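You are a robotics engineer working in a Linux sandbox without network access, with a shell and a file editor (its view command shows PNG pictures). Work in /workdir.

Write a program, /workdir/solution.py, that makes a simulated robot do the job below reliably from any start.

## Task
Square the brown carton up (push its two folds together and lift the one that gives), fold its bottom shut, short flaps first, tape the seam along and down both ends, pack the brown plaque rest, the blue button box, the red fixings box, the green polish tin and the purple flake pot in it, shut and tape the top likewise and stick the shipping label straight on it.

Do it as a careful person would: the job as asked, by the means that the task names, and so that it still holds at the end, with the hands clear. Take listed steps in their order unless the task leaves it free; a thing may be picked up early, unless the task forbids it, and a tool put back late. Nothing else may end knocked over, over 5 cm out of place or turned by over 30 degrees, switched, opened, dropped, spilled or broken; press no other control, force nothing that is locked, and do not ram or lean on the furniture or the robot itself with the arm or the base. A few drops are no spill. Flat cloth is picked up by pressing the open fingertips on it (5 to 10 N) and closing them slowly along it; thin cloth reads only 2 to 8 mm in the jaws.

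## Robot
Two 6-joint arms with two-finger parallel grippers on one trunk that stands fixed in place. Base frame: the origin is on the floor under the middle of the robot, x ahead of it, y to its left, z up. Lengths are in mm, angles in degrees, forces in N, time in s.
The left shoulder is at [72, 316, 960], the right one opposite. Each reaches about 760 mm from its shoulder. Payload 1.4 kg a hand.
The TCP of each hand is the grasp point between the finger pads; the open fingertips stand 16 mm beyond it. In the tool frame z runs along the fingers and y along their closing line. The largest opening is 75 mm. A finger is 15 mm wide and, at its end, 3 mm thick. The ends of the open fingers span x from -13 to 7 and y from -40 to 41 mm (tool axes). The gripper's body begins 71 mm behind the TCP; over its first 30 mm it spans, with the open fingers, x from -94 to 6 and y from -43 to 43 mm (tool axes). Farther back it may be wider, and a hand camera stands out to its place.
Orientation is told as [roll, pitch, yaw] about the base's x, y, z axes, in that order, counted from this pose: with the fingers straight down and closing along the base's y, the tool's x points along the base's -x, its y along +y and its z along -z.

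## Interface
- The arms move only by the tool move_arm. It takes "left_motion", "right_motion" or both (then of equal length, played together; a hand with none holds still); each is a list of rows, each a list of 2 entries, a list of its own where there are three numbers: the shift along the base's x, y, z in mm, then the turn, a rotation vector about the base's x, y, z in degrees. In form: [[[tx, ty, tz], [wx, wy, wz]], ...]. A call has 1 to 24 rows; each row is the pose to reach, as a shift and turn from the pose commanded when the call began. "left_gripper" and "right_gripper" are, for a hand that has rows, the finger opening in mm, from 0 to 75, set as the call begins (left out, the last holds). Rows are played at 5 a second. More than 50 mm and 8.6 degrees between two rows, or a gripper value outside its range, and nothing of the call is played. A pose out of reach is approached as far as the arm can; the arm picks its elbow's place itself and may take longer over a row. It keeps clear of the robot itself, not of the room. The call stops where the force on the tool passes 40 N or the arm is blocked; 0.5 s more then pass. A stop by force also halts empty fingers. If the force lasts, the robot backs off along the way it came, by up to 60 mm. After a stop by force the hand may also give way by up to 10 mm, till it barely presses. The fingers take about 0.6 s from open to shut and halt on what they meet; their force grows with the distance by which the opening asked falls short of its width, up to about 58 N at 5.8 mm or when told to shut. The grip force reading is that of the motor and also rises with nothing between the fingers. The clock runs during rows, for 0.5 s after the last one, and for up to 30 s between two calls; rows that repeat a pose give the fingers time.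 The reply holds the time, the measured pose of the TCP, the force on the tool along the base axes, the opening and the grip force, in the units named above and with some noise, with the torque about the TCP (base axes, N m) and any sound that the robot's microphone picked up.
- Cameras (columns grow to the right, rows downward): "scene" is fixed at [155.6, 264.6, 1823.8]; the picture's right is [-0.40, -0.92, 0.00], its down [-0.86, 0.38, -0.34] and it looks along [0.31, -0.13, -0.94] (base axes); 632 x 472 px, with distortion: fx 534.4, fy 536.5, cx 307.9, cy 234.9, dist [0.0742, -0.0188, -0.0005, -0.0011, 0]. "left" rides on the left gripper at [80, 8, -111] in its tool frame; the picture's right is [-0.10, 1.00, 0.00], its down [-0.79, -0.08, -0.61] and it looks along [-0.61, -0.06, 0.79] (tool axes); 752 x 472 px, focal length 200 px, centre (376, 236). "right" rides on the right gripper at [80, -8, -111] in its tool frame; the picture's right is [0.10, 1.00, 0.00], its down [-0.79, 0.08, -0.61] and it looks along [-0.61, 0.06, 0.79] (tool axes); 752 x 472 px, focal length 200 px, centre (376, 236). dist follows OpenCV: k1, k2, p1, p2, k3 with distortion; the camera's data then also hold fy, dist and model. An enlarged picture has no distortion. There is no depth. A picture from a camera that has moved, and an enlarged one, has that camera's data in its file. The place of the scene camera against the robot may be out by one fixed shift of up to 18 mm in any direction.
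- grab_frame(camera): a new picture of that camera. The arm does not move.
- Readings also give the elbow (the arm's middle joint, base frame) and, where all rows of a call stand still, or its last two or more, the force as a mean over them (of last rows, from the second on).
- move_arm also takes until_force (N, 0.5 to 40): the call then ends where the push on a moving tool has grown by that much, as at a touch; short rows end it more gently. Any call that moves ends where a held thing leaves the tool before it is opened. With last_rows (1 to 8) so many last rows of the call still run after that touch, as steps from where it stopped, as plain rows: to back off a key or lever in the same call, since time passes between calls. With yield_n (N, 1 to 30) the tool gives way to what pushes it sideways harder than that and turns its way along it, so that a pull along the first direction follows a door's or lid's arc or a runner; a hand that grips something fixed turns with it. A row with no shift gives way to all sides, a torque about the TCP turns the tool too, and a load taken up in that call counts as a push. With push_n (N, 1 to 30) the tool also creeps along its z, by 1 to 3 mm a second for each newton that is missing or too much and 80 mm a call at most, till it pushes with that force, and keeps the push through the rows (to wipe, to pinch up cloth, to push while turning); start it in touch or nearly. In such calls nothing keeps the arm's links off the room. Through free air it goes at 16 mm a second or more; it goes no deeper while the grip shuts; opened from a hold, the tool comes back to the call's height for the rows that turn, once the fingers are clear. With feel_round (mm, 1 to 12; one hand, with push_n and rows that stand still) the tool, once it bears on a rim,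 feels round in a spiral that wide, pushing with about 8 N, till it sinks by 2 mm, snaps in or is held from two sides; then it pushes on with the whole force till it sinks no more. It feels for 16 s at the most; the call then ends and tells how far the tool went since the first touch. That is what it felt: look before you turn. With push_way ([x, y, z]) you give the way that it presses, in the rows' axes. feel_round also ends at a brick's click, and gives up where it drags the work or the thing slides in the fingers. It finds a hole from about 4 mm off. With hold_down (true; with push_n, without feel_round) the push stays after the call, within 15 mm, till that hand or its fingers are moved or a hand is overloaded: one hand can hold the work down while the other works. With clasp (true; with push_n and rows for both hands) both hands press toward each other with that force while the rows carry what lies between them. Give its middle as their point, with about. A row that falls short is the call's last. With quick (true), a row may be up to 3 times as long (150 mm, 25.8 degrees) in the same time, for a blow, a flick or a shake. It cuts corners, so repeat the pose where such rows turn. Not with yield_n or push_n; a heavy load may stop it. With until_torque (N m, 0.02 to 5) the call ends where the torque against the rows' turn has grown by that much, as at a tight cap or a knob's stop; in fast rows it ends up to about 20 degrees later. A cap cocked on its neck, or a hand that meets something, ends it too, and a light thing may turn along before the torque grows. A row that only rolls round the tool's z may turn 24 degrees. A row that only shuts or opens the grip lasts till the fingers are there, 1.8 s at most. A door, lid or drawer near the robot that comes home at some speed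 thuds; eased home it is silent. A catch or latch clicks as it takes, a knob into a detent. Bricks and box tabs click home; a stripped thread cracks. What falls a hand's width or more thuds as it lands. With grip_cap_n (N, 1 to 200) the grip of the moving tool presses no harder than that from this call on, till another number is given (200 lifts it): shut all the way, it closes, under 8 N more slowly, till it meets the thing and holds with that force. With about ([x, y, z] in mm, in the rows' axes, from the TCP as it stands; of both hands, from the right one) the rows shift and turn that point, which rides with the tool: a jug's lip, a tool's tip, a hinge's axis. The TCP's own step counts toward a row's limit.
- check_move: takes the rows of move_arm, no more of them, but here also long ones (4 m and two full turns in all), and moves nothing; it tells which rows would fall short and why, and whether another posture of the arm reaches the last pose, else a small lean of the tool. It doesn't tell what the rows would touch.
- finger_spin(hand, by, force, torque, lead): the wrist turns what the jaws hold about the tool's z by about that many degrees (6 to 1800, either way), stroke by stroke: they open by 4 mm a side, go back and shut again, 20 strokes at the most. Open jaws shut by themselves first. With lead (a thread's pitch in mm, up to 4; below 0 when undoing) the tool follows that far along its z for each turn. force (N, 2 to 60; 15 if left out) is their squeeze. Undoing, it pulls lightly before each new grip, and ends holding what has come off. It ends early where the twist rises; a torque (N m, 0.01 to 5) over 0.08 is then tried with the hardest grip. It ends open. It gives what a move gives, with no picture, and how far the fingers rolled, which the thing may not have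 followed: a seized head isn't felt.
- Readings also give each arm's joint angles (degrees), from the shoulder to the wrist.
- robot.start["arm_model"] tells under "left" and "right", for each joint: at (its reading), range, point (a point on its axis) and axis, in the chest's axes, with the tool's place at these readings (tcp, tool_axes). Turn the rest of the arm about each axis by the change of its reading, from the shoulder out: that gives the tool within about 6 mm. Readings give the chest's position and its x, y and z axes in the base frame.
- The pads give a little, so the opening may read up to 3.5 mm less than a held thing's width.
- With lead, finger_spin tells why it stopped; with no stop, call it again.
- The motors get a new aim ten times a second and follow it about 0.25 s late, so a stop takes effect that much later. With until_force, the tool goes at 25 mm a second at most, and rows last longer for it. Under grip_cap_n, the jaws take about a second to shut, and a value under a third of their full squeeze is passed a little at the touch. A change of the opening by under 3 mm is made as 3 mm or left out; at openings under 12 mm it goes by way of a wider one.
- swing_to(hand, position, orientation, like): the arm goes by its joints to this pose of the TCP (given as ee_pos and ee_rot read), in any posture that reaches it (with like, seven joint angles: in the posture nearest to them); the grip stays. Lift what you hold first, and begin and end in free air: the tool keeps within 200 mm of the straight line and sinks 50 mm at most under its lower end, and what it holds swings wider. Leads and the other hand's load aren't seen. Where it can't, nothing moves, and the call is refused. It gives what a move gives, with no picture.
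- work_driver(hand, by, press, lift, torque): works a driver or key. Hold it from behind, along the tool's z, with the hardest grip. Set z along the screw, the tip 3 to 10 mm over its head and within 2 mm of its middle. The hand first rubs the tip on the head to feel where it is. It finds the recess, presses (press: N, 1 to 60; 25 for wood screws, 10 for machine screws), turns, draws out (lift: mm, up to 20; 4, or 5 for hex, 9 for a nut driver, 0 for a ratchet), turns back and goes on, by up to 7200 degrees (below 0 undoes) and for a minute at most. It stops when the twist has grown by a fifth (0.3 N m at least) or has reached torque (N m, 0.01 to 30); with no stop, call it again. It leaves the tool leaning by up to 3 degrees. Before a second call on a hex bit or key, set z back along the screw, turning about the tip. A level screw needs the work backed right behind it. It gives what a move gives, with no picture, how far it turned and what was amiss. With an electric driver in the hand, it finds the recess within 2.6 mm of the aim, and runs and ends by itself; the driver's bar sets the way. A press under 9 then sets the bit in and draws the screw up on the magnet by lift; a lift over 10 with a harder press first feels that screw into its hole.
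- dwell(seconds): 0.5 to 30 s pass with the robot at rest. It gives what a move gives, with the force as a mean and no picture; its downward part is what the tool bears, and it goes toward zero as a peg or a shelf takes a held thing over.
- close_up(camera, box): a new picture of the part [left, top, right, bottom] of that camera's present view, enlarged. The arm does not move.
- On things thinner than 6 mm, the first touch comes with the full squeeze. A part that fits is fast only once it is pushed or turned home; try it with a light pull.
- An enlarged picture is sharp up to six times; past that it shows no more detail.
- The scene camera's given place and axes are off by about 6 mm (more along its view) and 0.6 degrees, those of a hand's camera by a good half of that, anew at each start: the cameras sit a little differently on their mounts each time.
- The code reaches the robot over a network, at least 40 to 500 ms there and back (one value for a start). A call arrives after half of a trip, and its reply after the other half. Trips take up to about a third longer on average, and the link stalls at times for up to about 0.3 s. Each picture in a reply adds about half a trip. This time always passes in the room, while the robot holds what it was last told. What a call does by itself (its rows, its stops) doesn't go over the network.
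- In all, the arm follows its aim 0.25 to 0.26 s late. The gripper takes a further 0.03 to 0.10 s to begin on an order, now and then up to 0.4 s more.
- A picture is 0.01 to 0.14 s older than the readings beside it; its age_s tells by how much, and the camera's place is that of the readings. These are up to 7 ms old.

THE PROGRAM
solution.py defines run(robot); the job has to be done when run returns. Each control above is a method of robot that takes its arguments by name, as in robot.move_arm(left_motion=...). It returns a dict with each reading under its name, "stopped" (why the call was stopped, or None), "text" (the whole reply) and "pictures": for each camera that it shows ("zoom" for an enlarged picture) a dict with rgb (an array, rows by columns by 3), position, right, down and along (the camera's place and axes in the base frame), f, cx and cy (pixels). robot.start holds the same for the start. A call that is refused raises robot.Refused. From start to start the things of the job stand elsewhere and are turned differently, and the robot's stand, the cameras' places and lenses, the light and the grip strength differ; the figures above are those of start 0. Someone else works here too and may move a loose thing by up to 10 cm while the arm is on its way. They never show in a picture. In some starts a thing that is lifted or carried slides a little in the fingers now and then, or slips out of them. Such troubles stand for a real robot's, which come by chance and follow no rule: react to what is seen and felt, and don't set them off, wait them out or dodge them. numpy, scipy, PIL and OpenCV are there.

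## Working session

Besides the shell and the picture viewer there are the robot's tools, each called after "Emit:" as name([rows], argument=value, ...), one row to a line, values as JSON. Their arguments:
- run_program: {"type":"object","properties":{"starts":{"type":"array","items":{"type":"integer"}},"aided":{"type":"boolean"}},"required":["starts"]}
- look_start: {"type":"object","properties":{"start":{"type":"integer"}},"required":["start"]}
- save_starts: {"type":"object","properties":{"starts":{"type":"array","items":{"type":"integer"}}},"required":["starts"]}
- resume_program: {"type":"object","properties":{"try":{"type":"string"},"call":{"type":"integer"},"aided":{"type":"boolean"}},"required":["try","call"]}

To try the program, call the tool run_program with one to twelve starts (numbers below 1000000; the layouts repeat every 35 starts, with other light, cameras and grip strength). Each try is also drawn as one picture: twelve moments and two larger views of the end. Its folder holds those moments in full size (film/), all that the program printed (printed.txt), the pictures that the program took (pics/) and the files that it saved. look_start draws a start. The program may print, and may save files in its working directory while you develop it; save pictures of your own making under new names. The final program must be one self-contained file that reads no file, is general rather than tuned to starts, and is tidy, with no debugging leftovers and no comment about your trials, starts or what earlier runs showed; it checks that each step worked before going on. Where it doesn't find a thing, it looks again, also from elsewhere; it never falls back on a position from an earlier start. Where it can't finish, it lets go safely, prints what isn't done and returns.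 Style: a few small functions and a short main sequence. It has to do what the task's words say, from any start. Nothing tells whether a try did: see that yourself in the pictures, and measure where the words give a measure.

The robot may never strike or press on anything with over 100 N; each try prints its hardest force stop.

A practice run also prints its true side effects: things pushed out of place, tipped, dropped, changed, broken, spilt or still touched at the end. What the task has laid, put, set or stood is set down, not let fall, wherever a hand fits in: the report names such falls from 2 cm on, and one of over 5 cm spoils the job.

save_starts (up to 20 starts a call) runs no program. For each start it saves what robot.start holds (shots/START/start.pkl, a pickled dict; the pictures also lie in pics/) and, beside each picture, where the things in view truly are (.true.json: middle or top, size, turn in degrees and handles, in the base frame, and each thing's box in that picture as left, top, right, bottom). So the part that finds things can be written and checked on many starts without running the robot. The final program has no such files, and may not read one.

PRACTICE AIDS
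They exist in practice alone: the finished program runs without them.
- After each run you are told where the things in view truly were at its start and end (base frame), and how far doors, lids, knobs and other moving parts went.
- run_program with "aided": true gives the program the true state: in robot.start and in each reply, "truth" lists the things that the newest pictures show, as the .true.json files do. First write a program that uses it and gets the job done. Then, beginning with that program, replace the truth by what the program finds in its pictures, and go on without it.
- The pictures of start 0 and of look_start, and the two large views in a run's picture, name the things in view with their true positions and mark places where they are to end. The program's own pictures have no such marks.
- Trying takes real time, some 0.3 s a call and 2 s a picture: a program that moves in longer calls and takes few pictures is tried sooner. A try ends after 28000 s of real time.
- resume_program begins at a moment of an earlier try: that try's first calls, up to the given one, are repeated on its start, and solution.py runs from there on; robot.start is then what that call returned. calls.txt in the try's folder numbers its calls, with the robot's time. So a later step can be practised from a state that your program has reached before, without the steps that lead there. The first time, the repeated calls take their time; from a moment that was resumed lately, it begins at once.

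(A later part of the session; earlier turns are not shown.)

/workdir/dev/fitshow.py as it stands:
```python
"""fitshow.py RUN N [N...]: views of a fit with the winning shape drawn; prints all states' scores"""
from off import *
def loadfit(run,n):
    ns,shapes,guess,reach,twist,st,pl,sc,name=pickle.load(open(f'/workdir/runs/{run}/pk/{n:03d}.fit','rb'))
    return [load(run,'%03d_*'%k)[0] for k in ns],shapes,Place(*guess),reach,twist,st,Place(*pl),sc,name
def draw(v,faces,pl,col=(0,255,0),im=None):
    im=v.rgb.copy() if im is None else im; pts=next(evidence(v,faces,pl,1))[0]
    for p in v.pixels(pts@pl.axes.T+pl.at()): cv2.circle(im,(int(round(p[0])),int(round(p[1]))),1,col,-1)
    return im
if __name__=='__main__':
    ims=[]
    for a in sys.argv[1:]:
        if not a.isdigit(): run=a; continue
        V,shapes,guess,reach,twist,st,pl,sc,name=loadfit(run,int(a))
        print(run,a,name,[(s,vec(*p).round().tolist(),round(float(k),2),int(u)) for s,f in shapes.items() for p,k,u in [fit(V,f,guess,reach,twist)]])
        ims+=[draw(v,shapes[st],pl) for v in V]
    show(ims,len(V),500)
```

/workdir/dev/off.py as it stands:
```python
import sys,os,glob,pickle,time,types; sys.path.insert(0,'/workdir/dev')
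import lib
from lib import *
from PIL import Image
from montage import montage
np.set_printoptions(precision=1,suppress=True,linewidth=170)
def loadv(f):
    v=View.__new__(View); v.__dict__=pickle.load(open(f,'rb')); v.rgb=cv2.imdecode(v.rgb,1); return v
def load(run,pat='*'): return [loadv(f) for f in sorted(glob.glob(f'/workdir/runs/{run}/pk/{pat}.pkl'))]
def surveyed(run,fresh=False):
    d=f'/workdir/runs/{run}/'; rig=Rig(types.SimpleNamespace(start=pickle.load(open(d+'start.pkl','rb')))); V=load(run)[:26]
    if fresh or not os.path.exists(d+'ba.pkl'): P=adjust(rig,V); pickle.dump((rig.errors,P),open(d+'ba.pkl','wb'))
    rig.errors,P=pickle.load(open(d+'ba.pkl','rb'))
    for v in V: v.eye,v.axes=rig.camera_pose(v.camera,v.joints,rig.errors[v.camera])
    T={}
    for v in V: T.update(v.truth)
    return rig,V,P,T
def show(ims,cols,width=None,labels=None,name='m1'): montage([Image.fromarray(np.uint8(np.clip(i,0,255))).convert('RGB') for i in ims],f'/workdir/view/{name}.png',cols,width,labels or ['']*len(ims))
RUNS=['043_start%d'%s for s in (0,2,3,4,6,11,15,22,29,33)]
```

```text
truly, at the start (base frame, mm): brown plaque rest middle [594.0, 568.0, 767.0], turned 37.0 degrees; brown carton inside top [418.0, 134.0, 828.0], turned -98.0 degrees; blue button box middle [701.0, 349.0, 769.0], turned 37.0 degrees; red fixings box middle [719.0, 468.0, 770.0], turned 37.0 degrees; green polish tin middle [607.0, 484.0, 766.0], turned 37.0 degrees; purple flake pot middle [633.0, 407.0, 774.0], turned 37.0 degrees; shipping label middle [445.0, -387.0, 830.0], turned -95.0 degrees; brown carton back bottom flap middle [345.0, -27.0, 752.0], turned to 0.0 degrees (shut 90.0, open 0.0); brown carton right bottom flap middle [344.0, -62.0, 745.0], turned to -0.0 degrees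 (shut 90.0, open 0.0); brown carton front bottom flap middle [370.0, 141.0, 742.0], turned to 0.0 degrees (shut 90.0, open 0.0); brown carton back wall middle [438.0, -40.0, 752.0], turned to 178.0 degrees (shut 90.0, open 0.0); brown carton left bottom flap middle [379.0, 175.0, 749.0], turned to 0.0 degrees (shut 90.0, open 0.0); brown carton right wall middle [433.0, -75.0, 745.0], turned to 2.0 degrees (shut 90.0, open 0.0); brown carton left wall middle [468.0, 162.0, 749.0], turned to 2.0 degrees (shut 90.0, open 0.0); brown carton back top flap middle [531.0, -54.0, 752.0], turned to 0.0 degrees (shut 90.0, open 0.0); brown carton right top flap middle [522.0, -88.0, 745.0], turned to -0.0 degrees (shut 90.0, open 0.0)
truly, at the end (base frame, mm): brown carton middle [468.0, -134.0, 792.0], turned -172.0 degrees; brown carton inside top [456.0, -48.0, 748.0], turned -172.0 degrees; blue button box middle [510.0, -16.0, 761.0], turned -171.0 degrees; red fixings box middle [376.0, -99.0, 762.0], turned -171.0 degrees; purple flake pot middle [429.0, -24.0, 765.0], turned -81.0 degrees; shipping label middle [463.0, -90.0, 845.0], turned -81.0 degrees; brown carton right top flap middle [378.0, -59.0, 839.0], turned to 90.0 degrees (shut 90.0, open 0.0); brown carton front top flap middle [462.0, -91.0, 843.0], turned to 90.3 degrees (shut 90.0, open 0.0); brown carton right wall middle [335.0, -66.0, 792.0], turned to 89.7 degrees (shut 90.0, open 0.0); brown carton back top flap middle [449.0, -5.0, 843.0], turned to 90.2 degrees (shut 90.0, open 0.0); red tape gun middle [503.0, -237.0, 784.0], turned -7.0 degrees; brown carton left top flap middle [533.0, -37.0, 839.0], turned to 90.0 degrees (shut 90.0, open 0.0); label feeder middle [471.0, -390.0, 792.0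], turned -95.0 degrees; packing board middle [497.0, -320.0, 747.0], turned -95.0 degrees; brown carton front bottom flap middle [462.0, -91.0, 742.0], turned to 90.0 degrees (shut 90.0, open 0.0); brown carton back wall middle [442.0, 38.0, 792.0], turned to 90.3 degrees (shut 90.0, open 0.0)
truly, parts that move: brown carton back bottom flap turns from 90 (shut) to 0 (open) degrees: 0 at the start, -1.5 to 90.3 on the way, 90 at the end; brown carton right bottom flap turns from 90 (shut) to 0 (open) degrees: -0 at the start, -0 to 141 on the way, 89.7 at the end; brown carton front bottom flap turns from 90 (shut) to 0 (open) degrees: 0 at the start, -1.4 to 90.3 on the way, 90 at the end; brown carton back wall turns from 90 (shut) to 0 (open) degrees: 178 at the start, 45 to 178 on the way, 90.3 at the end; brown carton left bottom flap turns from 90 (shut) to 0 (open) degrees: 0 at the start, 0 to 148.7 on the way, 89.7 at the end; brown carton right wall turns from 90 (shut) to 0 (open) degrees: 2 at the start, 2 to 135 on the way, 89.7 at the end; brown carton left wall turns from 90 (shut) to 0 (open) degrees: 2 at the start, 2 to 115.8 on the way, 89.7 at the end; brown carton back top flap turns from 90 (shut) to 0 (open) degrees: 0 at the start, -0.5 to 90.3 on the way, 90.2 at the end

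start 13: the program ran to its end; ended at 933 s after 432 calls; force stops 0; side effects: none; picture: runs/075_start13/film.png
truly, at the start (base frame, mm): brown carton middle [386.0, 9.0, 742.0], turned -91.0 degrees; brown plaque rest middle [408.0, 269.0, 767.0], turned 93.0 degrees; brown carton inside top [341.0, 10.0, 828.0], turned -91.0 degrees; blue button box middle [650.0, 236.0, 769.0], turned 93.0 degrees; red fixings box middle [561.0, 317.0, 770.0], turned 93.0 degrees; green polish tin middle [485.0, 233.0, 766.0], turned 93.0 degrees; purple flake pot middle [563.0, 212.0, 774.0], turned 93.0 degrees; shipping label middle [406.0, -495.0, 830.0], turned -89.0 degrees; label feeder middle [432.0, -495.0, 792.0], turned -89.0 degrees; packing board middle [450.0, -423.0, 747.0], turned -89.0 degrees; red tape gun middle [448.0, -337.0, 784.0], turned 1.0 degrees; brown carton right bottom flap middle [291.0, -193.0, 745.0], turned to -0.0 degrees (shut 90.0, open 0.0); brown carton back bottom flap middle [288.0, -158.0, 752.0], turned to 0.0 degrees (shut 90.0, open 0.0); brown carton back wall middle [382.0, -160.0, 752.0], turned to 178.0 degrees (shut 90.0, open 0.0); brown carton back top flap middle [476.0, -162.0, 752.0], turned to 0.0 degrees (shut 90.0, open 0.0)
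truly, at the end (base frame, mm): brown carton middle [468.0, -136.0, 792.0], turned -169.0 degrees; brown plaque rest middle [487.0, -84.0, 759.0], turned 11.0 degrees; brown carton inside top [451.0, -51.0, 748.0], turned -169.0 degrees; blue button box middle [500.0, -17.0, 761.0], turned -170.0 degrees; red fixings box middle [378.0, -107.0, 762.0], turned 10.0 degrees; green polish tin middle [370.0, -45.0, 758.0], turned -68.0 degrees; purple flake pot middle [424.0, -33.0, 765.0], turned -61.0 degrees; shipping label middle [457.0, -90.0, 845.0], turned -79.0 degrees; red tape gun middle [447.0, -336.0, 784.0], turned -2.0 degrees; brown carton back top flap middle [442.0, -9.0, 843.0], turned to 90.2 degrees (shut 90.0, open 0.0); label feeder middle [432.0, -495.0, 792.0], turned -89.0 degrees; brown carton right top flap middle [374.0, -67.0, 839.0], turned to 90.0 degrees (shut 90.0, open 0.0); brown carton front top flap middle [460.0, -94.0, 843.0], turned to 90.2 degrees (shut 90.0, open 0.0); brown carton back wall middle [434.0, 34.0, 792.0], turned to 90.1 degrees (shut 90.0, open 0.0); packing board middle [451.0, -423.0, 747.0], turned -89.0 degrees; brown carton right wall middle [332.0, -75.0, 792.0], turned to 89.9 degrees (shut 90.0, open 0.0)
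truly, parts that move: brown carton right bottom flap turns from 90 (shut) to 0 (open) degrees: -0 at the start, -0 to 144.1 on the way, 89.7 at the end; brown carton back bottom flap turns from 90 (shut) to 0 (open) degrees: 0 at the start, 0 to 90.3 on the way, 90 at the end; brown carton back wall turns from 90 (shut) to 0 (open) degrees: 178 at the start, 45 to 178 on the way, 90.1 at the end; brown carton back top flap turns from 90 (shut) to 0 (open) degrees: 0 at the start, 0 to 90.3 on the way, 90.2 at the end; brown carton left top flap turns from 90 (shut) to 0 (open) degrees: 0 at the start, -72.7 to 137.2 on the way, 90 at the end; brown carton right top flap turns from 90 (shut) to 0 (open) degrees: -0 at the start, -74.4 to 135.2 on the way, 90 at the end; brown carton left wall turns from 90 (shut) to 0 (open) degrees: 2 at the start, 2 to 117.5 on the way, 89.9 at the end; brown carton right wall turns from 90 (shut) to 0 (open) degrees: 2 at the start, 2 to 135 on the way, 89.9 at the end

start 15: the program ran to its end; ended at 917 s after 396 calls; force stops 0; side effects: none; picture: runs/075_start15/film.png
truly, at the start (base frame, mm): brown carton middle [314.0, 56.0, 742.0], turned -90.0 degrees; brown plaque rest middle [645.0, 355.0, 767.0], turned -86.0 degrees; brown carton inside top [270.0, 56.0, 828.0], turned -90.0 degrees; blue button box middle [403.0, 382.0, 769.0], turned -86.0 degrees; red fixings box middle [494.0, 303.0, 770.0], turned -86.0 degrees; green polish tin middle [567.0, 389.0, 766.0], turned -86.0 degrees; purple flake pot middle [489.0, 408.0, 774.0], turned -86.0 degrees; shipping label middle [294.0, -481.0, 830.0], turned -89.0 degrees; brown carton back wall middle [313.0, -114.0, 752.0], turned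 to 178.0 degrees (shut 90.0, open 0.0); brown carton back bottom flap middle [220.0, -114.0, 752.0], turned to 0.0 degrees (shut 90.0, open 0.0); brown carton front bottom flap middle [221.0, 56.0, 742.0], turned to 0.0 degrees (shut 90.0, open 0.0); brown carton left wall middle [315.0, 91.0, 749.0], turned to 2.0 degrees (shut 90.0, open 0.0); brown carton left bottom flap middle [225.0, 91.0, 749.0], turned to 0.0 degrees (shut 90.0, open 0.0); brown carton right wall middle [313.0, -149.0, 745.0], turned to 2.0 degrees (shut 90.0, open 0.0); brown carton back top flap middle [407.0, -115.0, 752.0], turned to 0.0 degrees (shut 90.0, open 0.0); brown carton front top flap middle [408.0, 55.0, 742.0], turned to 0.0 degrees (shut 90.0, open 0.0)
truly, at the end (base frame, mm): brown carton middle [470.0, -123.0, 792.0], turned -166.0 degrees; brown plaque rest middle [485.0, -68.0, 759.0], turned -166.0 degrees; brown carton inside top [449.0, -39.0, 748.0], turned -166.0 degrees; red fixings box middle [387.0, -93.0, 762.0], turned -167.0 degrees; shipping label middle [452.0, -73.0, 845.0], turned -75.0 degrees; red tape gun middle [338.0, -324.0, 784.0], turned -1.0 degrees; brown carton right top flap middle [372.0, -58.0, 839.0], turned to 90.0 degrees (shut 90.0, open 0.0); brown carton front top flap middle [459.0, -81.0, 843.0], turned to 90.2 degrees (shut 90.0, open 0.0); label feeder middle [320.0, -480.0, 792.0], turned -89.0 degrees; brown carton right wall middle [330.0, -68.0, 792.0], turned to 89.9 degrees (shut 90.0, open 0.0); packing board middle [337.0, -408.0, 747.0], turned -89.0 degrees; brown carton back top flap middle [438.0, 4.0, 843.0], turned to 90.2 degrees (shut 90.0, open 0.0); brown carton back wall middle [428.0, 46.0, 792.0], turned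 to 90.1 degrees (shut 90.0, open 0.0); order board middle [515.0, 355.0, 747.0], turned -86.0 degrees; brown carton left top flap middle [525.0, -20.0, 839.0], turned to 90.0 degrees (shut 90.0, open 0.0); brown carton front bottom flap middle [459.0, -81.0, 742.0], turned to 90.0 degrees (shut 90.0, open 0.0)
truly, parts that move: brown carton back wall turns from 90 (shut) to 0 (open) degrees: 178 at the start, 45 to 178 on the way, 90.1 at the end; brown carton back bottom flap turns from 90 (shut) to 0 (open) degrees: 0 at the start, 0 to 90.3 on the way, 90 at the end; brown carton front bottom flap turns from 90 (shut) to 0 (open) degrees: 0 at the start, 0 to 90.3 on the way, 90 at the end; brown carton left wall turns from 90 (shut) to 0 (open) degrees: 2 at the start, 2 to 119.9 on the way, 89.9 at the end; brown carton left bottom flap turns from 90 (shut) to 0 (open) degrees: 0 at the start, 0 to 144.1 on the way, 89.7 at the end; brown carton right wall turns from 90 (shut) to 0 (open) degrees: 2 at the start, 2 to 135 on the way, 89.9 at the end; brown carton back top flap turns from 90 (shut) to 0 (open) degrees: 0 at the start, -0.9 to 90.3 on the way, 90.2 at the end; brown carton front top flap turns from 90 (shut) to 0 (open) degrees: 0 at the start, -6 to 90.3 on the way, 90.2 at the end
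```

```bash
cd /workdir; ./L 'EXC|Giving|Backing|labelled|leant|thud' | cut -c1-200; ./T; echo; for d in runs/075_*; do echo -n "${d#*start}: "; grep -h "HANDLE\|STILL\|TAPED" $d/log.txt | awk '{printf "%s ", substr($1,1,1) ":" $3}' | sed 's/S:True/s/g; s/H:seat/|/g; s/H://g'; echo; done
```

```text
## 075_start2
The carton is packed, taped and labelled.
## 075_start4
The carton is packed, taped and labelled.
## 075_start6
The carton is packed, taped and labelled.
## 075_start8
The carton is packed, taped and labelled.
## 075_start9
The carton is packed, taped and labelled.
## 075_start10
  NOTE 270 ['the left forearm leant on something, up to 7 N']
  NOTE 271 ['the left forearm leant on something, up to 7 N']
  NOTE 272 ['the left forearm leant on something, up to 4 N']
Backing off: stopped in row 14 (left hand): the force on the tool passed its limit at 40 N (the readings are from after the stop); the commanded pose is now the measured one
The carton is packed, taped and labelled.
## 075_start13
The carton is packed, taped and labelled.
## 075_start15
Backing off: stopped in row 6 (left hand): the held thing left the tool; the commanded pose is now the measured one
The carton is packed, taped and labelled.
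## 075_start22
The carton is packed, taped and labelled.
## 075_start25
Backing off: stopped in row 6 (left hand): the held thing left the tool; the commanded pose is now the measured one
The carton is packed, taped and labelled.
## 075_start32
The carton is packed, taped and labelled.
## 075_start34
The carton is packed, taped and labelled.
19:48:41
2 122: - - r r - r - r rS - - - | 154  90 [445.6 -42.2 -78.7] 1.13  true [443 -43 876] yaw -169  bb90 bt1 fb90 lb90 rb90 rw88
2 329: - - r r - r - r rS - - - | 361  90 [447.2 -42.2 -77.8] 1.22  yaw -168  bt90 ft90 rt90 rw89
4 129: - - r r - r - r rS - - - | 161  90 [445.6 -49.4 -79.1] 0.86  true [449 -43 876] yaw -168  bb90 bt1 fb90 lb90 rb90 rw88
4 363: - - r r - r - r rS - - - | 395  90 [449.6 -45.6 -78.3] 0.98  yaw -167  bt90 ft90 lt90 rt90 rw89
6 115: - - r r - r - r rS - - - | 147  90 [447.4 -42.5 -76.2] 1.10  true [434 -36 876] yaw -165  bb90 fb90 lb90 rb90 rw88
6 312: - - r r - r - r rS - - - | 344  90 [449.3 -37.6 -77.2] 1.14  true [437 -31 792] yaw -166  bt90 ft90 lt90 rt90 rw89
8 136: - - r r - r - r rS - - - | 168  90 [448.1 -45.6 -79.3] 0.94  true [457 -56 876] yaw -171  bb90 fb90 lb90 rb90 rw88
8 340: - - r r - r - r rS - - - | 372  90 [450.5 -47.8 -78.5] 1.00  true [461 -58 792] yaw -170  bt90 ft90 lt90 rt90 rw89
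9 123: - - r r - r - r rS - - - | 155  90 [447.6 -42.5 -79.6] 0.85  true [445 -48 876] yaw -170  bb90 bt1 fb90 lb90 rb90 rw88
9 332: - - rS rS - r - r rS - - - | 364  90 [445.9 -47.2 -76.9] 1.05  true [446 -50 792] yaw -167  bt90 ft90 lt90 rt90 rw89
9 387: - - r rS - r - r rS - - - | 419  90 [450.1 -46.  -76.3] 0.78  true [449 -50 792] yaw -168  bt90 ft90 lt90 rt90 rw89
9 435: - - r r - r - r rS - - - | 467  90 [451.8 -44.7 -78.3] 0.86  true [450 -48 792] yaw -169  bt90 ft90 lt90 rt90 rw89
10 136: - - r r - r - r rS - - - | 168  90 [451.2 -23.4 -79.7] 1.04  true [467 -45 876] yaw -173  bb90 fb90 lb90 rb90 rw89
10 350: - - rS r - r - r rS - - - | 382  90 [452.4 -22.7 -78.5] 1.15  yaw -172  bt90 ft90 lt90 rb89 rt90 rw89
10 391: - - rS r - r - r rS - - - | 423  90 [447.8 -24.6 -77. ] 1.08  yaw -170  bt90 ft90 lt90 rb89 rt90 rw89
10 439: - - r rS - r - r rS - - - | 471  90 [449.  -27.4 -79.1] 1.07  yaw -172  bt90 ft90 lt90 rb89 rt90 rw89
10 480: - - rS r - r - r rS - - - | 512  90 [439.1 -26.1 -78. ] 1.13  yaw -171  bt90 ft90 lt90 rb89 rt90 rw89
10 521: - - r r - r - r rS - - - | 553  90 [439.1 -26.7 -78.3] 0.91  yaw -171  bt90 ft90 lt90 rb89 rt90 rw89
13 129: - - r r - r - r rS - - - | 161  90 [445.9 -48.4 -81. ] 0.90  true [448 -50 876] yaw -170  bb90 fb90 lb90 rb90 rw88
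13 331: - - - r - r - r rS - - - | 363  90 [447.4 -49.3 -78.3] 1.09  true [450 -48 792] yaw -168  bt90 ft90 rt90 rw89
13 372: - - r r - r - r rS - - - | 404  90 [449.9 -50.3 -77.5] 0.97  true [451 -51 792] yaw -168  bt90 ft90 rt90 rw89
15 122: - - r r r r - r rS - - - | 154  90 [435.6 -48.4 -79.3] 0.90  true [441 -46 876] yaw -169  bb90 fb90 lb90 rb90 rw89
15 336: - - r r - r - r rS - - - | 368  90 [441.3 -40.1 -76.1] 0.74  true [449 -38 792] yaw -166  bt90 ft90 rt90 rw89
22 129: - - r r - r - r rS - - - | 161  90 [449.  -47.2 -79.1] 1.02  true [462 -50 876] yaw -169  bb90 fb90 lb90 rb90 rw88
22 343: - - r r - r - r rS - - - | 375  90 [446.9 -48.4 -78.6] 1.12  yaw -168  bt90 ft90 lt90 rt90 rw89
25 136: - - r r - r - r rS - - - | 168  90 [441.1 -43.4 -79.9] 1.14  true [445 -50 876] yaw -171  bb90 fb90 lb90 rb90 rw88
25 348: - - r r - r - r rS - - - | 380  90 [438.1 -42.2 -77.7] 0.99  yaw -169  bt90 ft90 lt90 rt90 rw89
32 144: - - r r - r - r rS - - - | 176  90 [448.4 -48.7 -80.3] 0.88  true [444 -31 876] yaw -167  bb90 fb90 lb90 rb90 rw88
32 341: - - r r - r - r rS - - - | 373  90 [445.9 -48.1 -77.6] 0.87  true [443 -32 792] yaw -166  bt90 ft90 rt90 rw89
34 151: - - r r - r - r S - - - | 183  90 [449.  -44.4 -79.1] 0.74  true [446 -32 876] yaw -167  bb90 fb90 lb90 rb90 rw88
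34 361: - - r r - r - r rS - - - | 393  90 [447.8 -51.5 -76.7] 0.90  yaw -165  bt90 ft90 lt90 rt90 rw89

10: s | 0.86 0.63 T:True S:False S:False S:False S:False S:False s | 0.85 0.39 s | 0.87 0.63 s | 0.60 0.57 s | 0.86 0.63 s | 0.85 0.60 T:True 
13: s | 0.85 0.65 T:True s S:False s s s s | 0.86 0.58 s | 0.87 0.59 T:True 
15: s | 0.79 0.59 T:True s s s S:False S:False s s | 0.79 0.56 T:True 
2: s | 0.77 0.59 T:True s s s S:False s s s | 0.74 0.54 T:True 
22: s | 0.82 0.62 T:True s s s s S:False s s | 0.81 0.55 T:True 
25: s | 0.80 0.65 T:True s S:False s S:False s s s | 0.80 0.59 T:True 
32: s | 0.81 0.53 T:True s S:False s s s s | 0.80 0.53 T:True 
34: s | 0.78 0.58 T:True s s s s s s | 0.77 0.54 T:True 
4: s | 0.81 0.56 T:True s s s S:False s s | 0.80 0.53 T:True 
6: s | 0.83 0.54 T:True S:False s s s s s | 0.82 0.54 T:True 
8: s | 0.81 0.55 T:True s s S:False S:False s s | 0.84 0.55 T:True 
9: s | 0.84 0.59 T:True s S:False s s s s | 0.84 0.57 s | 0.87 0.57 s | 0.84 0.55 T:True 
```

```bash
cd /workdir; cat R; ./R 075 | cut -c1-220
```

```text
#!/usr/bin/env python3
"""./R runprefix: roller error (x,y,z) and force x after each run_tape call"""
import sys,glob,re
for d in sorted(glob.glob('/workdir/runs/'+sys.argv[1]+'*')):
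    row=[]
    for l in list(open(d+'/log.txt'))+['==']:
        m=re.search(r'run_tape.* r \[.*?\] e\[(.*?)\] F\[(.*?)\]',l)
        if m: e=m[1].split(); row.append('%3s,%3s,%3s'%tuple(e))
        elif l.startswith('==') and row: print(d.split('start')[1].rjust(3),'|'.join(row[1:9])); row=[]
 10  -3, -2,  5|  1, -2, -8| 10,  2, -3| -5, -1, 16| -6, -1, -7|  8, -5,  8|  8,  1, 15|  0,  1,  2
 10  -3, -3,  6|  0, -3, -8| 10,  3,  1| -5, -4, 19| -1, -7, -9|  7, -5, -1|  8,  9, 19|  1,  0,  2
 10  -1,  0,  9|-13,  1, -8|  8,  2, -1| -8, -1, 17| -8, -3,-11| -4, -5,-10|  4,  8, 17|  2,  0,  2
 10   2,  1,  9|  1, -3,-10| 10,  3,  0| -5, -3, 19|  0, -6, -8|  9, -5,  1| 10,  4, 17|  2,  1,  3
 10   2, -2,  7|-10, -2,-11|  7,  1, -1| -5, -2, 20| -4, -5, -8| -2, -3, -4|  2,  8, 17|  4,  0,  3
 10  -1, -2,  7|  1, -2,-12|  6,  3, -4| -6, -1, 19|  0, -6, -7| 10, -6,  2| 12,  4, 13|  3,  1,  2
 13   1,  0,  9|  0, -2, -8| 15,  2, -1| -5,  0, 20| -6, -1, -5|  5, -6,  5|  4,  8, 17|  2,  1,  2
 13   0,  0,  8| -2, -3,-12| 13,  4,  1| -7, -1, 18|  0, -7, -8|  3, -6, -2|  7, 11, 22|  1, -1,  1
 13   3,  0,  8| -1, -3, -9|  8,  3, -3| -1, -1, 19| -4, -4,-10|  6, -5,  1|  6,  9, 17| -1, -2, -2
 15  -3, -1,  6| -1, -1, -7| 13,  2, -4| -2, -5, 20| -4, -6, -8|  7, -5,  8| 10,  4, 15|  1, -2,  0
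 15   0, -2,  9| -4, -4, -9|  9,  4,  0| -4, -1, 20| -2, -5, -9|  5, -5,  0| 19,  6, 19| -1, -5, -3
  2  -3, -2,  6| -5, -2, -9| 11,  2, -2| -4, -3, 20| -2, -3, -5|  1, -4,  3|  2,  8, 18|  2, -3,  0
  2  -2, -1,  8| -2, -4,-10|  6,  1, -4| -4, -5, 19| -1, -7, -7|  6, -3,  3| 11,  7, 18|  4, -1,  0
 22  -3, -1,  7|  1, -1, -6| 13,  3, -1| -4, -4, 21| -3, -3, -4|  6, -6,  7|  6,  5, 15|  2, -1,  1
 22  -3, -2,  3| -1, -3, -5|  7,  3, -1| -2, -3, 20|  1, -8, -8|  6, -5,  1|  8,  6, 18|  3,  0,  1
 25  -3, -1,  6| -3, -2, -8| 13,  3, -1| -5, -1, 20| -7, -2, -6|  4, -4,  5|  7,  5, 17|  0,  1,  3
 25  -3, -2,  7| -1, -4, -8|  9,  3, -3| -2, -6, 17| -1, -7, -9|  7, -4,  3| 12,  7, 19| -1, -2, -1
 32  -2, -2,  7| -2, -2, -7| 15,  2,  0| -3, -2, 22| -4, -2, -4|  6, -5,  5|  6,  7, 20|  1, -1,  2
 32   1, -2,  8| -1, -2,-10| 14,  3,  0|  0, -1, 21|  4, -7, -5|  9, -7, -2|  9, 10, 21|  3, -1,  2
 34  -4, -1,  7| -6, -2, -5| 18,  2,  1| -5,  0, 22| -7,  0, -4|  3, -3,  4|  3, 14, 24| -2, -1,  2
 34   1,  0,  9| -5, -4,-12| 12,  3,  0| -5, -1, 19| -7, -2, -6|  5,  1,  8|  9, 14, 25|  3, -1,  2
  4  -3, -2,  3| -3, -4, -8| 14,  2, -1| -4, -2, 21| -6, -1, -3|  6, -4,  6|  9,  8, 19|  2, -2,  0
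  4  -1,  0,  3| -4, -3,-11| 11,  2, -2| -4, -4, 18| -3, -6,-10|  8, -4,  3| 11, 11, 22|  1, -2, -1
  6  -2, -1,  9| -1, -3, -7| 12,  5, -2| -2, -7, 18| -2, -6, -7|  5, -6,  6|  6,  5, 13|  3, -1,  0
  6  -2, -3,  7| -1, -3,-11| 12,  3, -3| -3, -5, 17| -2, -6,-10|  6, -4,  2|  9,  5, 17|  4, -1,  0
  8  -4, -4,  7| -1, -3, -7| 16,  1, -2| -5, -1, 19| -5, -2, -6|  7, -4,  8|  5,  5, 14|  1, -1, -1
  8  -3,  0,  6|  0, -3, -9| 12,  0, -1| -5, -3, 19| -2, -5, -9|  7, -4,  1|  6,  9, 17|  1, -1, -1
  9  -4, -2,  7| -4, -2, -6| 14,  2, -1| -3, -3, 23| -6, -3, -5|  3, -5,  3|  4,  9, 19|  3,  0,  2
  9  -1, -3,  9| -2, -4,-10| 10,  2, -2|  1, -4, 20|  0, -5, -6|  7, -3,  4| 13, 10, 22|  3, -2, -1
  9  -1, -2,  7|  0, -4, -7|  8,  4,  0| -1, -3, 20| -3, -4, -8|  7, -2,  3| 14, 11, 24|  4, -3,  0
  9   0, -1,  9| -2, -4,-10|  9,  4, -1| -2, -6, 18| -3, -6, -8|  7, -4,  1| 11,  8, 23|  5, -2,  2
```

```bash
cd /workdir; ./G 075_start9 340 352 230; echo; ./G 075_start10 358 368 230
```

```text
 . 340 t810 lift_gun:1090 r [434 -351 247] e[0 -1 3] F[-1 0 -5] w22
 HANDLE 341 0.84 0
 . 342 t814 take_gun:1111 r [592 -236 150] e[1 -10 -2] F[-2 0 -3] w22
 HANDLE 343 0.57 88
 . 344 t816 run_tape:1144 r [606 -12 159] e[10 1 12] F[-4 1 -5] w22
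 . 345 t819 run_tape:1145 l [437 -55 101] e[0 1 -8] F[3 4 16] w0 r [593 -16 48] e[-1 -3 9] F[-7 0 -4] w22
 NOTE 346 ['heard: rip, snap, rip']
 . 346 t823 run_tape:1147 l [443 -51 102] e[6 5 -7] F[-3 -4 11] w0 r [575 -22 87] e[-2 -4 -10] F[10 1 -4] w22
 NOTE 347 ['heard: snap, rip']
 . 347 t828 run_tape:1149 l [437 -56 101] e[0 1 -8] F[2 5 16] w0 r [504 -35 117] e[10 2 -2] F[4 0 6] w22
 . 348 t830 run_tape:1150 l [416 1 102] e[-8 1 -7] F[-1 6 19] w0
 NOTE 349 ['heard: rip, rip, rip']
 . 349 t836 run_tape:1151 l [416 1 102] e[-8 1 -7] F[-1 7 18] w0 r [310 -86 113] e[1 -4 20] F[2 -1 -2] w22
 . 350 t838 run_tape:1151 l [416 1 102] e[-8 1 -7] F[-1 6 18] w0 r [310 -87 87] e[0 -5 -6] F[0 0 -2] w22
 NOTE 351 ['heard: rip']
 . 351 t840 run_tape:1152 l [400 -9 100] e[-24 -9 -9] F[6 1 17] w0 r [322 -84 81] e[7 -3 4] F[-7 -2 -1] w22
 NOTE 352 ['heard: rip, snap, rip, snap']
 . 352 t843 run_tape:1154 l [401 -9 101] e[-23 -9 -8] F[5 1 16] w0 r [327 -71 69] e[13 10 22] F[-12 -1 1] w23

 . 358 t826 lift_gun:1090 r [439 -224 247] e[-1 1 3] F[0 0 -6] w22
 HANDLE 359 0.85 0
 . 360 t831 take_gun:1111 r [590 -220 144] e[-1 -12 -8] F[4 -2 -4] w22
 HANDLE 361 0.39 88
 . 362 t833 run_tape:1144 r [613 0 160] e[11 -6 13] F[-3 0 -4] w22
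 . 363 t836 run_tape:1145 l [437 -34 99] e[-4 0 -10] F[0 2 16] w0 r [596 2 45] e[-3 -3 6] F[-7 1 -3] w22
 NOTE 364 ['heard: rip, snap, rip']
 . 364 t840 run_tape:1147 l [443 -28 100] e[1 5 -9] F[-5 -4 10] w0 r [582 -1 89] e[0 -3 -8] F[11 0 -4] w22
 NOTE 365 ['heard: rip, rip']
 . 365 t844 run_tape:1149 l [437 -34 99] e[-4 -1 -10] F[3 2 14] w0 r [509 -12 120] e[10 3 1] F[4 2 4] w22
 . 366 t847 run_tape:1150 l [421 24 99] e[-9 0 -10] F[0 7 17] w0
 NOTE 367 ['heard: rip, rip, rip']
 . 367 t852 run_tape:1151 l [421 23 99] e[-9 -1 -10] F[0 8 18] w0 r [308 -58 112] e[-5 -4 19] F[1 -1 -2] w22
 . 368 t854 run_tape:1151 l [421 23 99] e[-9 -1 -10] F[0 7 18] w0 r [312 -61 84] e[-1 -7 -9] F[1 0 -1] w22
```

```bash
cd /workdir; cp -r dev/src dev/src_bak_075; ./T 072 | cut -c1-40 | grep -v "\- - r r - r - r rS"; ./T 073 | cut -c1-40 | grep -v "\- - r r - r - r rS"; ./G 075_start13 344 346 230; cat dev/ro.py | head -30; grep -h -B1 "STILL.*False" runs/075_*/log.txt | grep SEE | cut -c1-170
```

```text
2 123: F | 135  50 [445.1   0.7 -78.2] 0
2 151: - - - r r - r - r S - - | 179  90
2 332: - - - - - - - - - rS - - | 360  7
4 129: - - - r r - r - r S - - | 157  90
4 327: - - - rS r - r - rS rS - - | 355 
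4 364: - - - r r - r - rS rS - - | 392  
6 115: - - - - r - r - r S - - | 143  90
6 152: - - - - r - r - r S - - | 180  90
6 196: - - - - r - r - r S - - | 224  90
6 233: - - - r r - r - r S - - | 261  90
6 435: - - - - r - r - r rS - - | 463  9
6 479: - - - - r - r - r rS - - | 507  9
6 516: - - - - r - r - - rS - - | 544  9
6 553: - - - - r - r - - rS - - | 581  9
6 590: - - - - r - r - r rS - - | 618  9
6 627: - - - - r - r - r rS - - | 655  9
8 136: - - - r r r r - r S - - | 164  90
8 333: - - - r r - r - rS rS - - | 361  
8 370: - - - - r - r - r rS - - | 398  9
8 407: - - - - r - r - r rS - - | 435  9
8 451: - - - - r - r - r rS - - | 479  9
8 488: - - - - r - r - r rS - - | 516  9
8 532: - - - r r - r - rS rS - - | 560  
9 116: - - - r r - r - r S - - | 144  90
9 321: - - - r r - r - rS rS - - | 349  
9 358: - - - - r - r - rS rS - - | 386  
9 395: - - - r r r r - rS rS - - | 423  
9 432: - - - - r - r - r rS - - | 460  9
9 469: - - - r r - r - rS rS - - | 497  
9 506: - - - r r - r - rS rS - - | 534  
12 115: - - - r r - r - r S - - | 143  9
12 312: - - - r r - r - rS rS - - | 340 
12 349: - - - r r - r - rS rS - - | 377 
12 386: - - - r r r r - rS rS - - TL
13 123: - - - - r - r - r S - - | 151  9
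13 160: - - - r r - r - r S - - | 188  9
15 122: - - - r r - r - r S - - | 150  9
15 308: O | 319  50 [417.4   2.4 -76.1] 
15 342: O | 353  50 [417.3   0.7 -75.8] 
15 369: O | 380  50 [421.3   4.6 -75.2] 
15 396: - - - r r - r - rS rS - - | 424 
15 433: - - - r r - r - rS rS - - | 461 
15 470: - - - r r - r - rS rS - - | 498 
16 136: - - - r r - r - r S - - | 164  9
16 324: - - - - - - - - - rS - - | 352  
16 383: - - - - - - - - - - - - | 411  5
16 438: - - - r r - r - rS rS - - | 466 
16 475: - - - - r - r - - rS - - | 503  
16 512: - - - - r - r - rS rS - - | 540 
16 549: - - - r r S - - - - - - | 577  7
17 123: - - - - r - r - r S - - | 151  9
17 160: - - - r r - r - r S - - | 188  9
17 354: - - - - - - - - - - - - | 382  7
17 414: - - - - r - r - r rS - - | 442  
17 451: - - - r r - r - rS rS - - | 479 
17 488: - - - - r - r - - rS - - | 516  
17 525: - - - - r - rS - - rS - - | 553 
17 562: - - - - r - r - rS rS - - | 590 
18 122: - - - r r - r - r S - - | 150  9
18 310: - - - - r - r - r rS - - | 338  
18 354: - - - - r - r - rS rS - - | 382 
18 398: - - - r r - r - rS rS - - | 426 
18 435: - - - r r - r - rS rS - - | 475 
18 491: - - - r r - r - rS rS - - | 519 
18 528: - - - r r - r - rS rS - - | 556 
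20 123: TL | 139  50 [444.7   4.7 -76.7]
20 155:
25 130: - - - - - L
26 137: - - r r - r - r S - - - | 167  9
27 136: - - r r - r - r S - - - | 166  9
30 136: - - - r - r - r rS - - - | 166  
30 175: - - r r - S - - r S - - | 205  9
31 333: - - rS r - r - r rS - - - | 363 
32 130: - - r r S r - - rS rS S - | 160 
 . 344 t744 run_tape:1145 l [436 -56 100] e[-1 0 -9] F[5 0 13] w0 r [596 -19 47] e[0 0 8] F[-1 0 -4] w22
 . 345 t749 run_tape:1147 l [442 -52 101] e[5 4 -8] F[-3 -7 11] w0 r [577 -25 85] e[-2 -3 -12] F[11 1 -5] w22
 NOTE 346 ['heard: rip, rip']
 . 346 t753 run_tape:1149 l [436 -56 99] e[-1 0 -10] F[2 4 15] w0 r [509 -35 120] e[13 4 1] F[3 0 5] w22
"""ro.py RUNPREFIX: true roller position in the true seam frame (x along, y across, z above top), gun heading and roll"""
from off import *
def gun_pose(g):
    c,h=vec(*g['centre']),vec(*g['handles'][0])
    def R(p): return turn(p[0]*Z)@turn(p[1]*Y)@turn(p[2]*X)
    f=lambda p:np.r_[R(p)@vec(94,17,0)-(c-h),1.5*(p[0]-g['yaw']),1.5*(np.degrees(np.arccos(R(p)[2,2]))-g['tilt'])]
    p=least_squares(f,[g['yaw'],50,90]).x; return c+R(p)@vec(141.5,-47,0),R(p)
def seam_of(T):
    for a in ('bottom','top'):
        f,b=T.get('front %s flap'%a),T.get('back %s flap'%a)
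        if f and b and f['centre'][2]>800 and f['now']>80: ax=vec(*f['axis']); return Place(*((vec(*f['centre'])+b['centre'])/2)[:2],wrap(np.degrees(np.arctan2(ax[1],ax[0])),180)),f['centre'][2]+2
if __name__=='__main__':
  for d in sorted(glob.glob(f'/workdir/runs/{sys.argv[1]}*')):
    out=[]; S=None
    for f in sorted(glob.glob(d+'/pk/*.pkl')):
        T=pickle.load(open(f,'rb'))['truth']; g=T.get('red tape gun'); S=seam_of(T) or S
        if g and S and 70<g['tilt']<110 and 'handles' in g:
            p,R=gun_pose(g); q=(p-S[0].at(z=S[1]))@S[0].axes; n=S[0].axes.T@R[:,2]
            if abs(q[1])<60 and (len(sys.argv)>2 or abs(q[0])<100 and q[2]<25): out.append('%s:%d,%d,%d h%d r%d'%(f.split('/')[-1][:3],*q,np.degrees(n[0]),np.degrees(n[2])))
    print(d.split('/')[-1],' | '.join(out))
SEE 232 t530 green polish tin at rest [556.9 512.1   0. ] off [-0.8  0.7  0. ] s0.19 cpu0 true [607.0, 484.0, 766.0] yaw 37.0 tilt 0
SEE 248 t564 purple flake pot at rest [599.9 439.5   0. ] off [10.6  3.2  0. ] s0.59 cpu1 true [633.0, 407.0, 774.0] yaw 37.0 tilt 0
SEE 264 t597 brown plaque rest at rest [558.7 608.   40. ] off [14.7 11.8  0.7] s0.64 cpu1 true [594.0, 568.0, 767.0] yaw 37.0 tilt 0
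SEE 280 t633 blue button box at rest [672.8 383.7  39.8] off [ 9.8 -0.7  0. ] s0.29 cpu1 true [701.0, 349.0, 769.0] yaw 37.0 tilt 0
SEE 296 t668 red fixings box at rest [693.9 509.7  39.8] off [22.2  7.8  0. ] s0.26 cpu1 true [719.0, 468.0, 770.0] yaw 37.0 tilt 0
SEE 234 t495 green polish tin at rest [480.8 236.6   0. ] off [-0.7 -1.5  0. ] s0.30 cpu0 true [485.0, 233.0, 766.0] yaw 93.0 tilt 0
SEE 252 t581 green polish tin at rest [559.4 391.3  -2. ] off [ 0.   1.5 -2. ] s0.34 cpu0 true [567.0, 389.0, 766.0] yaw -86.0 tilt 0
SEE 269 t608 green polish tin at rest [561.2 402.3   2. ] off [-2.8 -2.2  2. ] s0.32 cpu0 true [571.0, 402.0, 766.0] yaw -86.0 tilt 0
SEE 246 t518 green polish tin at rest [475.8 388.1  -6. ] off [-0.7 -1.5 -6. ] s0.35 cpu0 true [476.0, 391.0, 766.0] yaw -26.0 tilt 0
SEE 276 t594 green polish tin at rest [497.4 430.   -4. ] off [-1.3  0.  -4. ] s0.35 cpu0 true [519.0, 426.0, 766.0] yaw -121.0 tilt 0
SEE 241 t554 green polish tin at rest [446.3 469.1  -4. ] off [-1.5 -2.2 -4. ] s0.24 cpu0 true [464.0, 463.0, 766.0] yaw 61.0 tilt 0
SEE 273 t622 red fixings box at rest [557.2 500.2  60.8] off [ 0.  -0.7 -1.3] s0.35 cpu1 true [573.0, 493.0, 770.0] yaw 61.0 tilt 0
SEE 249 t543 green polish tin at rest [495.2 478.3  -8. ] off [-1.3 -1.5 -8. ] s0.29 cpu0 true [471.0, 497.0, 766.0] yaw 34.0 tilt 0
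SEE 266 t652 green polish tin at rest [657.4 444.8  -8. ] off [-2.2  0.7 -8. ] s0.35 cpu0 true [661.0, 450.0, 766.0] yaw -91.0 tilt 0
SEE 204 t473 green polish tin at rest [526.5 397.8   0. ] off [-2.2 -2.8  0. ] s0.36 cpu0 true [509.0, 410.0, 766.0] yaw 43.0 tilt 0
SEE 257 t539 green polish tin at rest [538.4 485.5   0. ] off [-1.3 -1.5  0. ] s0.29 cpu0 true [569.0, 471.0, 766.0] yaw -5.0 tilt 0
SEE 273 t570 red fixings box at rest [615.7 400.7  -3.4] off [-1.5  0.   0. ] s0.32 cpu1 true [642.0, 385.0, 770.0] yaw -5.0 tilt 0
SEE 221 t514 green polish tin at rest [602.4 337.4 -10. ] off [  0.    1.5 -10. ] s0.27 cpu0 true [607.0, 331.0, 766.0] yaw 85.0 tilt 0
```

```bash
cd /workdir; ./G 075_start10 228 300 200 | grep -v "put_item\|stand_back" | cut -c1-175; cd dev; python fitshow.py 075_start10 232 262 264 280 294 296
```

```text
SEE 228 t520 carton -40 [421.6 76. 0.7] off [2. 0. -0.5] s0.76 cpu2 true [444 55 792] yaw -92 tilt 90 bt1 lt-37 rt-39 rw89
== 228 t520 real 979 take_item
 . 229 t527 home_in:781 l [563 510 32] e[3 -1 2] F[-4 -1 -2] w75
SEE 230 t527 green polish tin at rest [557.8 511.5 0. ] off [-2.2 0.8 0. ] s0.49 cpu0 true [607.0, 484.0, 766.0] yaw 37.0 tilt 0
 . 231 t530 take_item:1289 l [555 508 97] e[-3 -4 2] F[1 0 1] w75
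SEE 232 t530 green polish tin at rest [556.9 512.1 0. ] off [-0.8 0.7 0. ] s0.19 cpu0 true [607.0, 484.0, 766.0] yaw 37.0 tilt 0
 STILL 232 False
 . 233 t533 take_item:1291 l [557 511 32] e[-1 -1 2] F[1 0 2] w75
 . 234 t536 take_item:1292 l [557 511 32] e[-1 0 2] F[-2 -1 1] w52
SEE 244 t554 carton -40 [421.6 76.7 0.9] off [0. 0.7 0.2] s0.77 cpu2 true [444 55 792] yaw -92 tilt 90 bt1 lt-37 rt-39 rw89
== 244 t554 real 1025 take_item
 . 245 t560 home_in:781 l [591 432 29] e[0 -3 -1] F[-4 0 -1] w66
SEE 246 t560 purple flake pot at rest [589.3 436.3 0. ] off [-1.3 0.8 0. ] s0.58 cpu0 true [633.0, 407.0, 774.0] yaw 37.0 tilt 0
 . 247 t564 take_item:1289 l [589 437 99] e[-1 0 2] F[-6 -1 0] w66
SEE 248 t564 purple flake pot at rest [599.9 439.5 0. ] off [10.6 3.2 0. ] s0.59 cpu1 true [633.0, 407.0, 774.0] yaw 37.0 tilt 0
 STILL 248 False
 . 249 t567 take_item:1291 l [588 437 33] e[-2 1 0] F[1 0 1] w66
 . 250 t571 take_item:1292 l [593 439 33] e[4 2 1] F[5 2 3] w44
SEE 260 t588 carton -40 [421.6 77.3 0.9] off [0. 0.7 0. ] s0.82 cpu2 true [444 55 792] yaw -92 tilt 90 bt1 lt-37 rt-39 rw89
== 260 t588 real 1076 take_item
 . 261 t594 home_in:781 l [545 592 35] e[4 0 5] F[-4 -2 -1] w66
SEE 262 t594 brown plaque rest at rest [544. 596.1 39.3] off [2.4 3.9 -0.7] s1.15 cpu1 true [594.0, 568.0, 767.0] yaw 37.0 tilt 0
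 . 263 t597 take_item:1289 l [541 595 91] e[-3 -1 -4] F[-4 -3 1] w66
SEE 264 t597 brown plaque rest at rest [558.7 608. 40. ] off [14.7 11.8 0.7] s0.64 cpu1 true [594.0, 568.0, 767.0] yaw 37.0 tilt 0
 STILL 264 False
 . 265 t601 take_item:1291 l [543 595 31] e[0 -1 1] F[0 0 1] w66
 . 266 t604 take_item:1292 l [545 596 29] e[1 0 -1] F[-6 -2 -1] w42
 NOTE 270 ['the left forearm leant on something, up to 7 N']
 NOTE 271 ['the left forearm leant on something, up to 7 N']
 NOTE 272 ['the left forearm leant on something, up to 4 N']
SEE 276 t623 carton -40 [423.6 80. 1.1] off [2. 2.6 0.2] s0.71 cpu2 true [444 53 792] yaw -92 tilt 90 bt1 ft-1 lt-37 rt-39 rw89
== 276 t623 real 1134 take_item
 . 277 t628 home_in:781 l [658 372 32] e[-2 -5 2] F[-3 0 0] w75
SEE 278 t628 blue button box at rest [663. 384.4 39.8] off [2.8 6.8 0. ] s0.74 cpu1 true [701.0, 349.0, 769.0] yaw 37.0 tilt 0
 . 279 t633 take_item:1289 l [656 382 95] e[-7 -3 -3] F[-5 0 0] w75
SEE 280 t633 blue button box at rest [672.8 383.7 39.8] off [9.8 -0.7 0. ] s0.29 cpu1 true [701.0, 349.0, 769.0] yaw 37.0 tilt 0
 STILL 280 False
 . 281 t636 take_item:1291 l [661 382 34] e[-2 -2 2] F[-1 -1 0] w75
 . 282 t640 take_item:1292 l [664 382 34] e[1 -2 2] F[-7 0 0] w57
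SEE 292 t658 carton -40 [422.2 74.5 0.9] off [-1.3 -5.4 -0.2] s0.72 cpu2 true [444 53 792] yaw -92 tilt 90 bt1 ft-1 lt-37 rt-39 rw89
== 292 t658 real 1189 take_item
 . 293 t664 home_in:781 l [673 494 29] e[2 -4 -1] F[-4 -1 0] w65
SEE 294 t664 red fixings box at rest [671.8 502. 39.8] off [0.7 4.6 -1.2] s0.50 cpu1 true [719.0, 468.0, 770.0] yaw 37.0 tilt 0
 . 295 t668 take_item:1289 l [668 499 93] e[-4 -3 -5] F[-5 -1 0] w65
SEE 296 t668 red fixings box at rest [693.9 509.7 39.8] off [22.2 7.8 0. ] s0.26 cpu1 true [719.0, 468.0, 770.0] yaw 37.0 tilt 0
 STILL 296 False
 . 297 t671 take_item:1291 l [669 500 34] e[-3 -2 2] F[0 -1 2] w65
 . 298 t674 take_item:1292 l [671 501 35] e[-1 -1 3] F[0 -1 0] w43
075_start10 232 green polish tin [('at rest', [557.0, 512.0, 0.0], 0.19, 68)]
075_start10 262 brown plaque rest [('at rest', [544.0, 596.0, 39.0], 1.15, 188)]
075_start10 264 brown plaque rest [('at rest', [559.0, 608.0, 40.0], 0.64, 164)]
075_start10 280 blue button box [('at rest', [673.0, 384.0, 40.0], 0.29, 119)]
075_start10 294 red fixings box [('at rest', [672.0, 502.0, 40.0], 0.5, 88)]
075_start10 296 red fixings box [('at rest', [694.0, 510.0, 40.0], 0.26, 62)]
```

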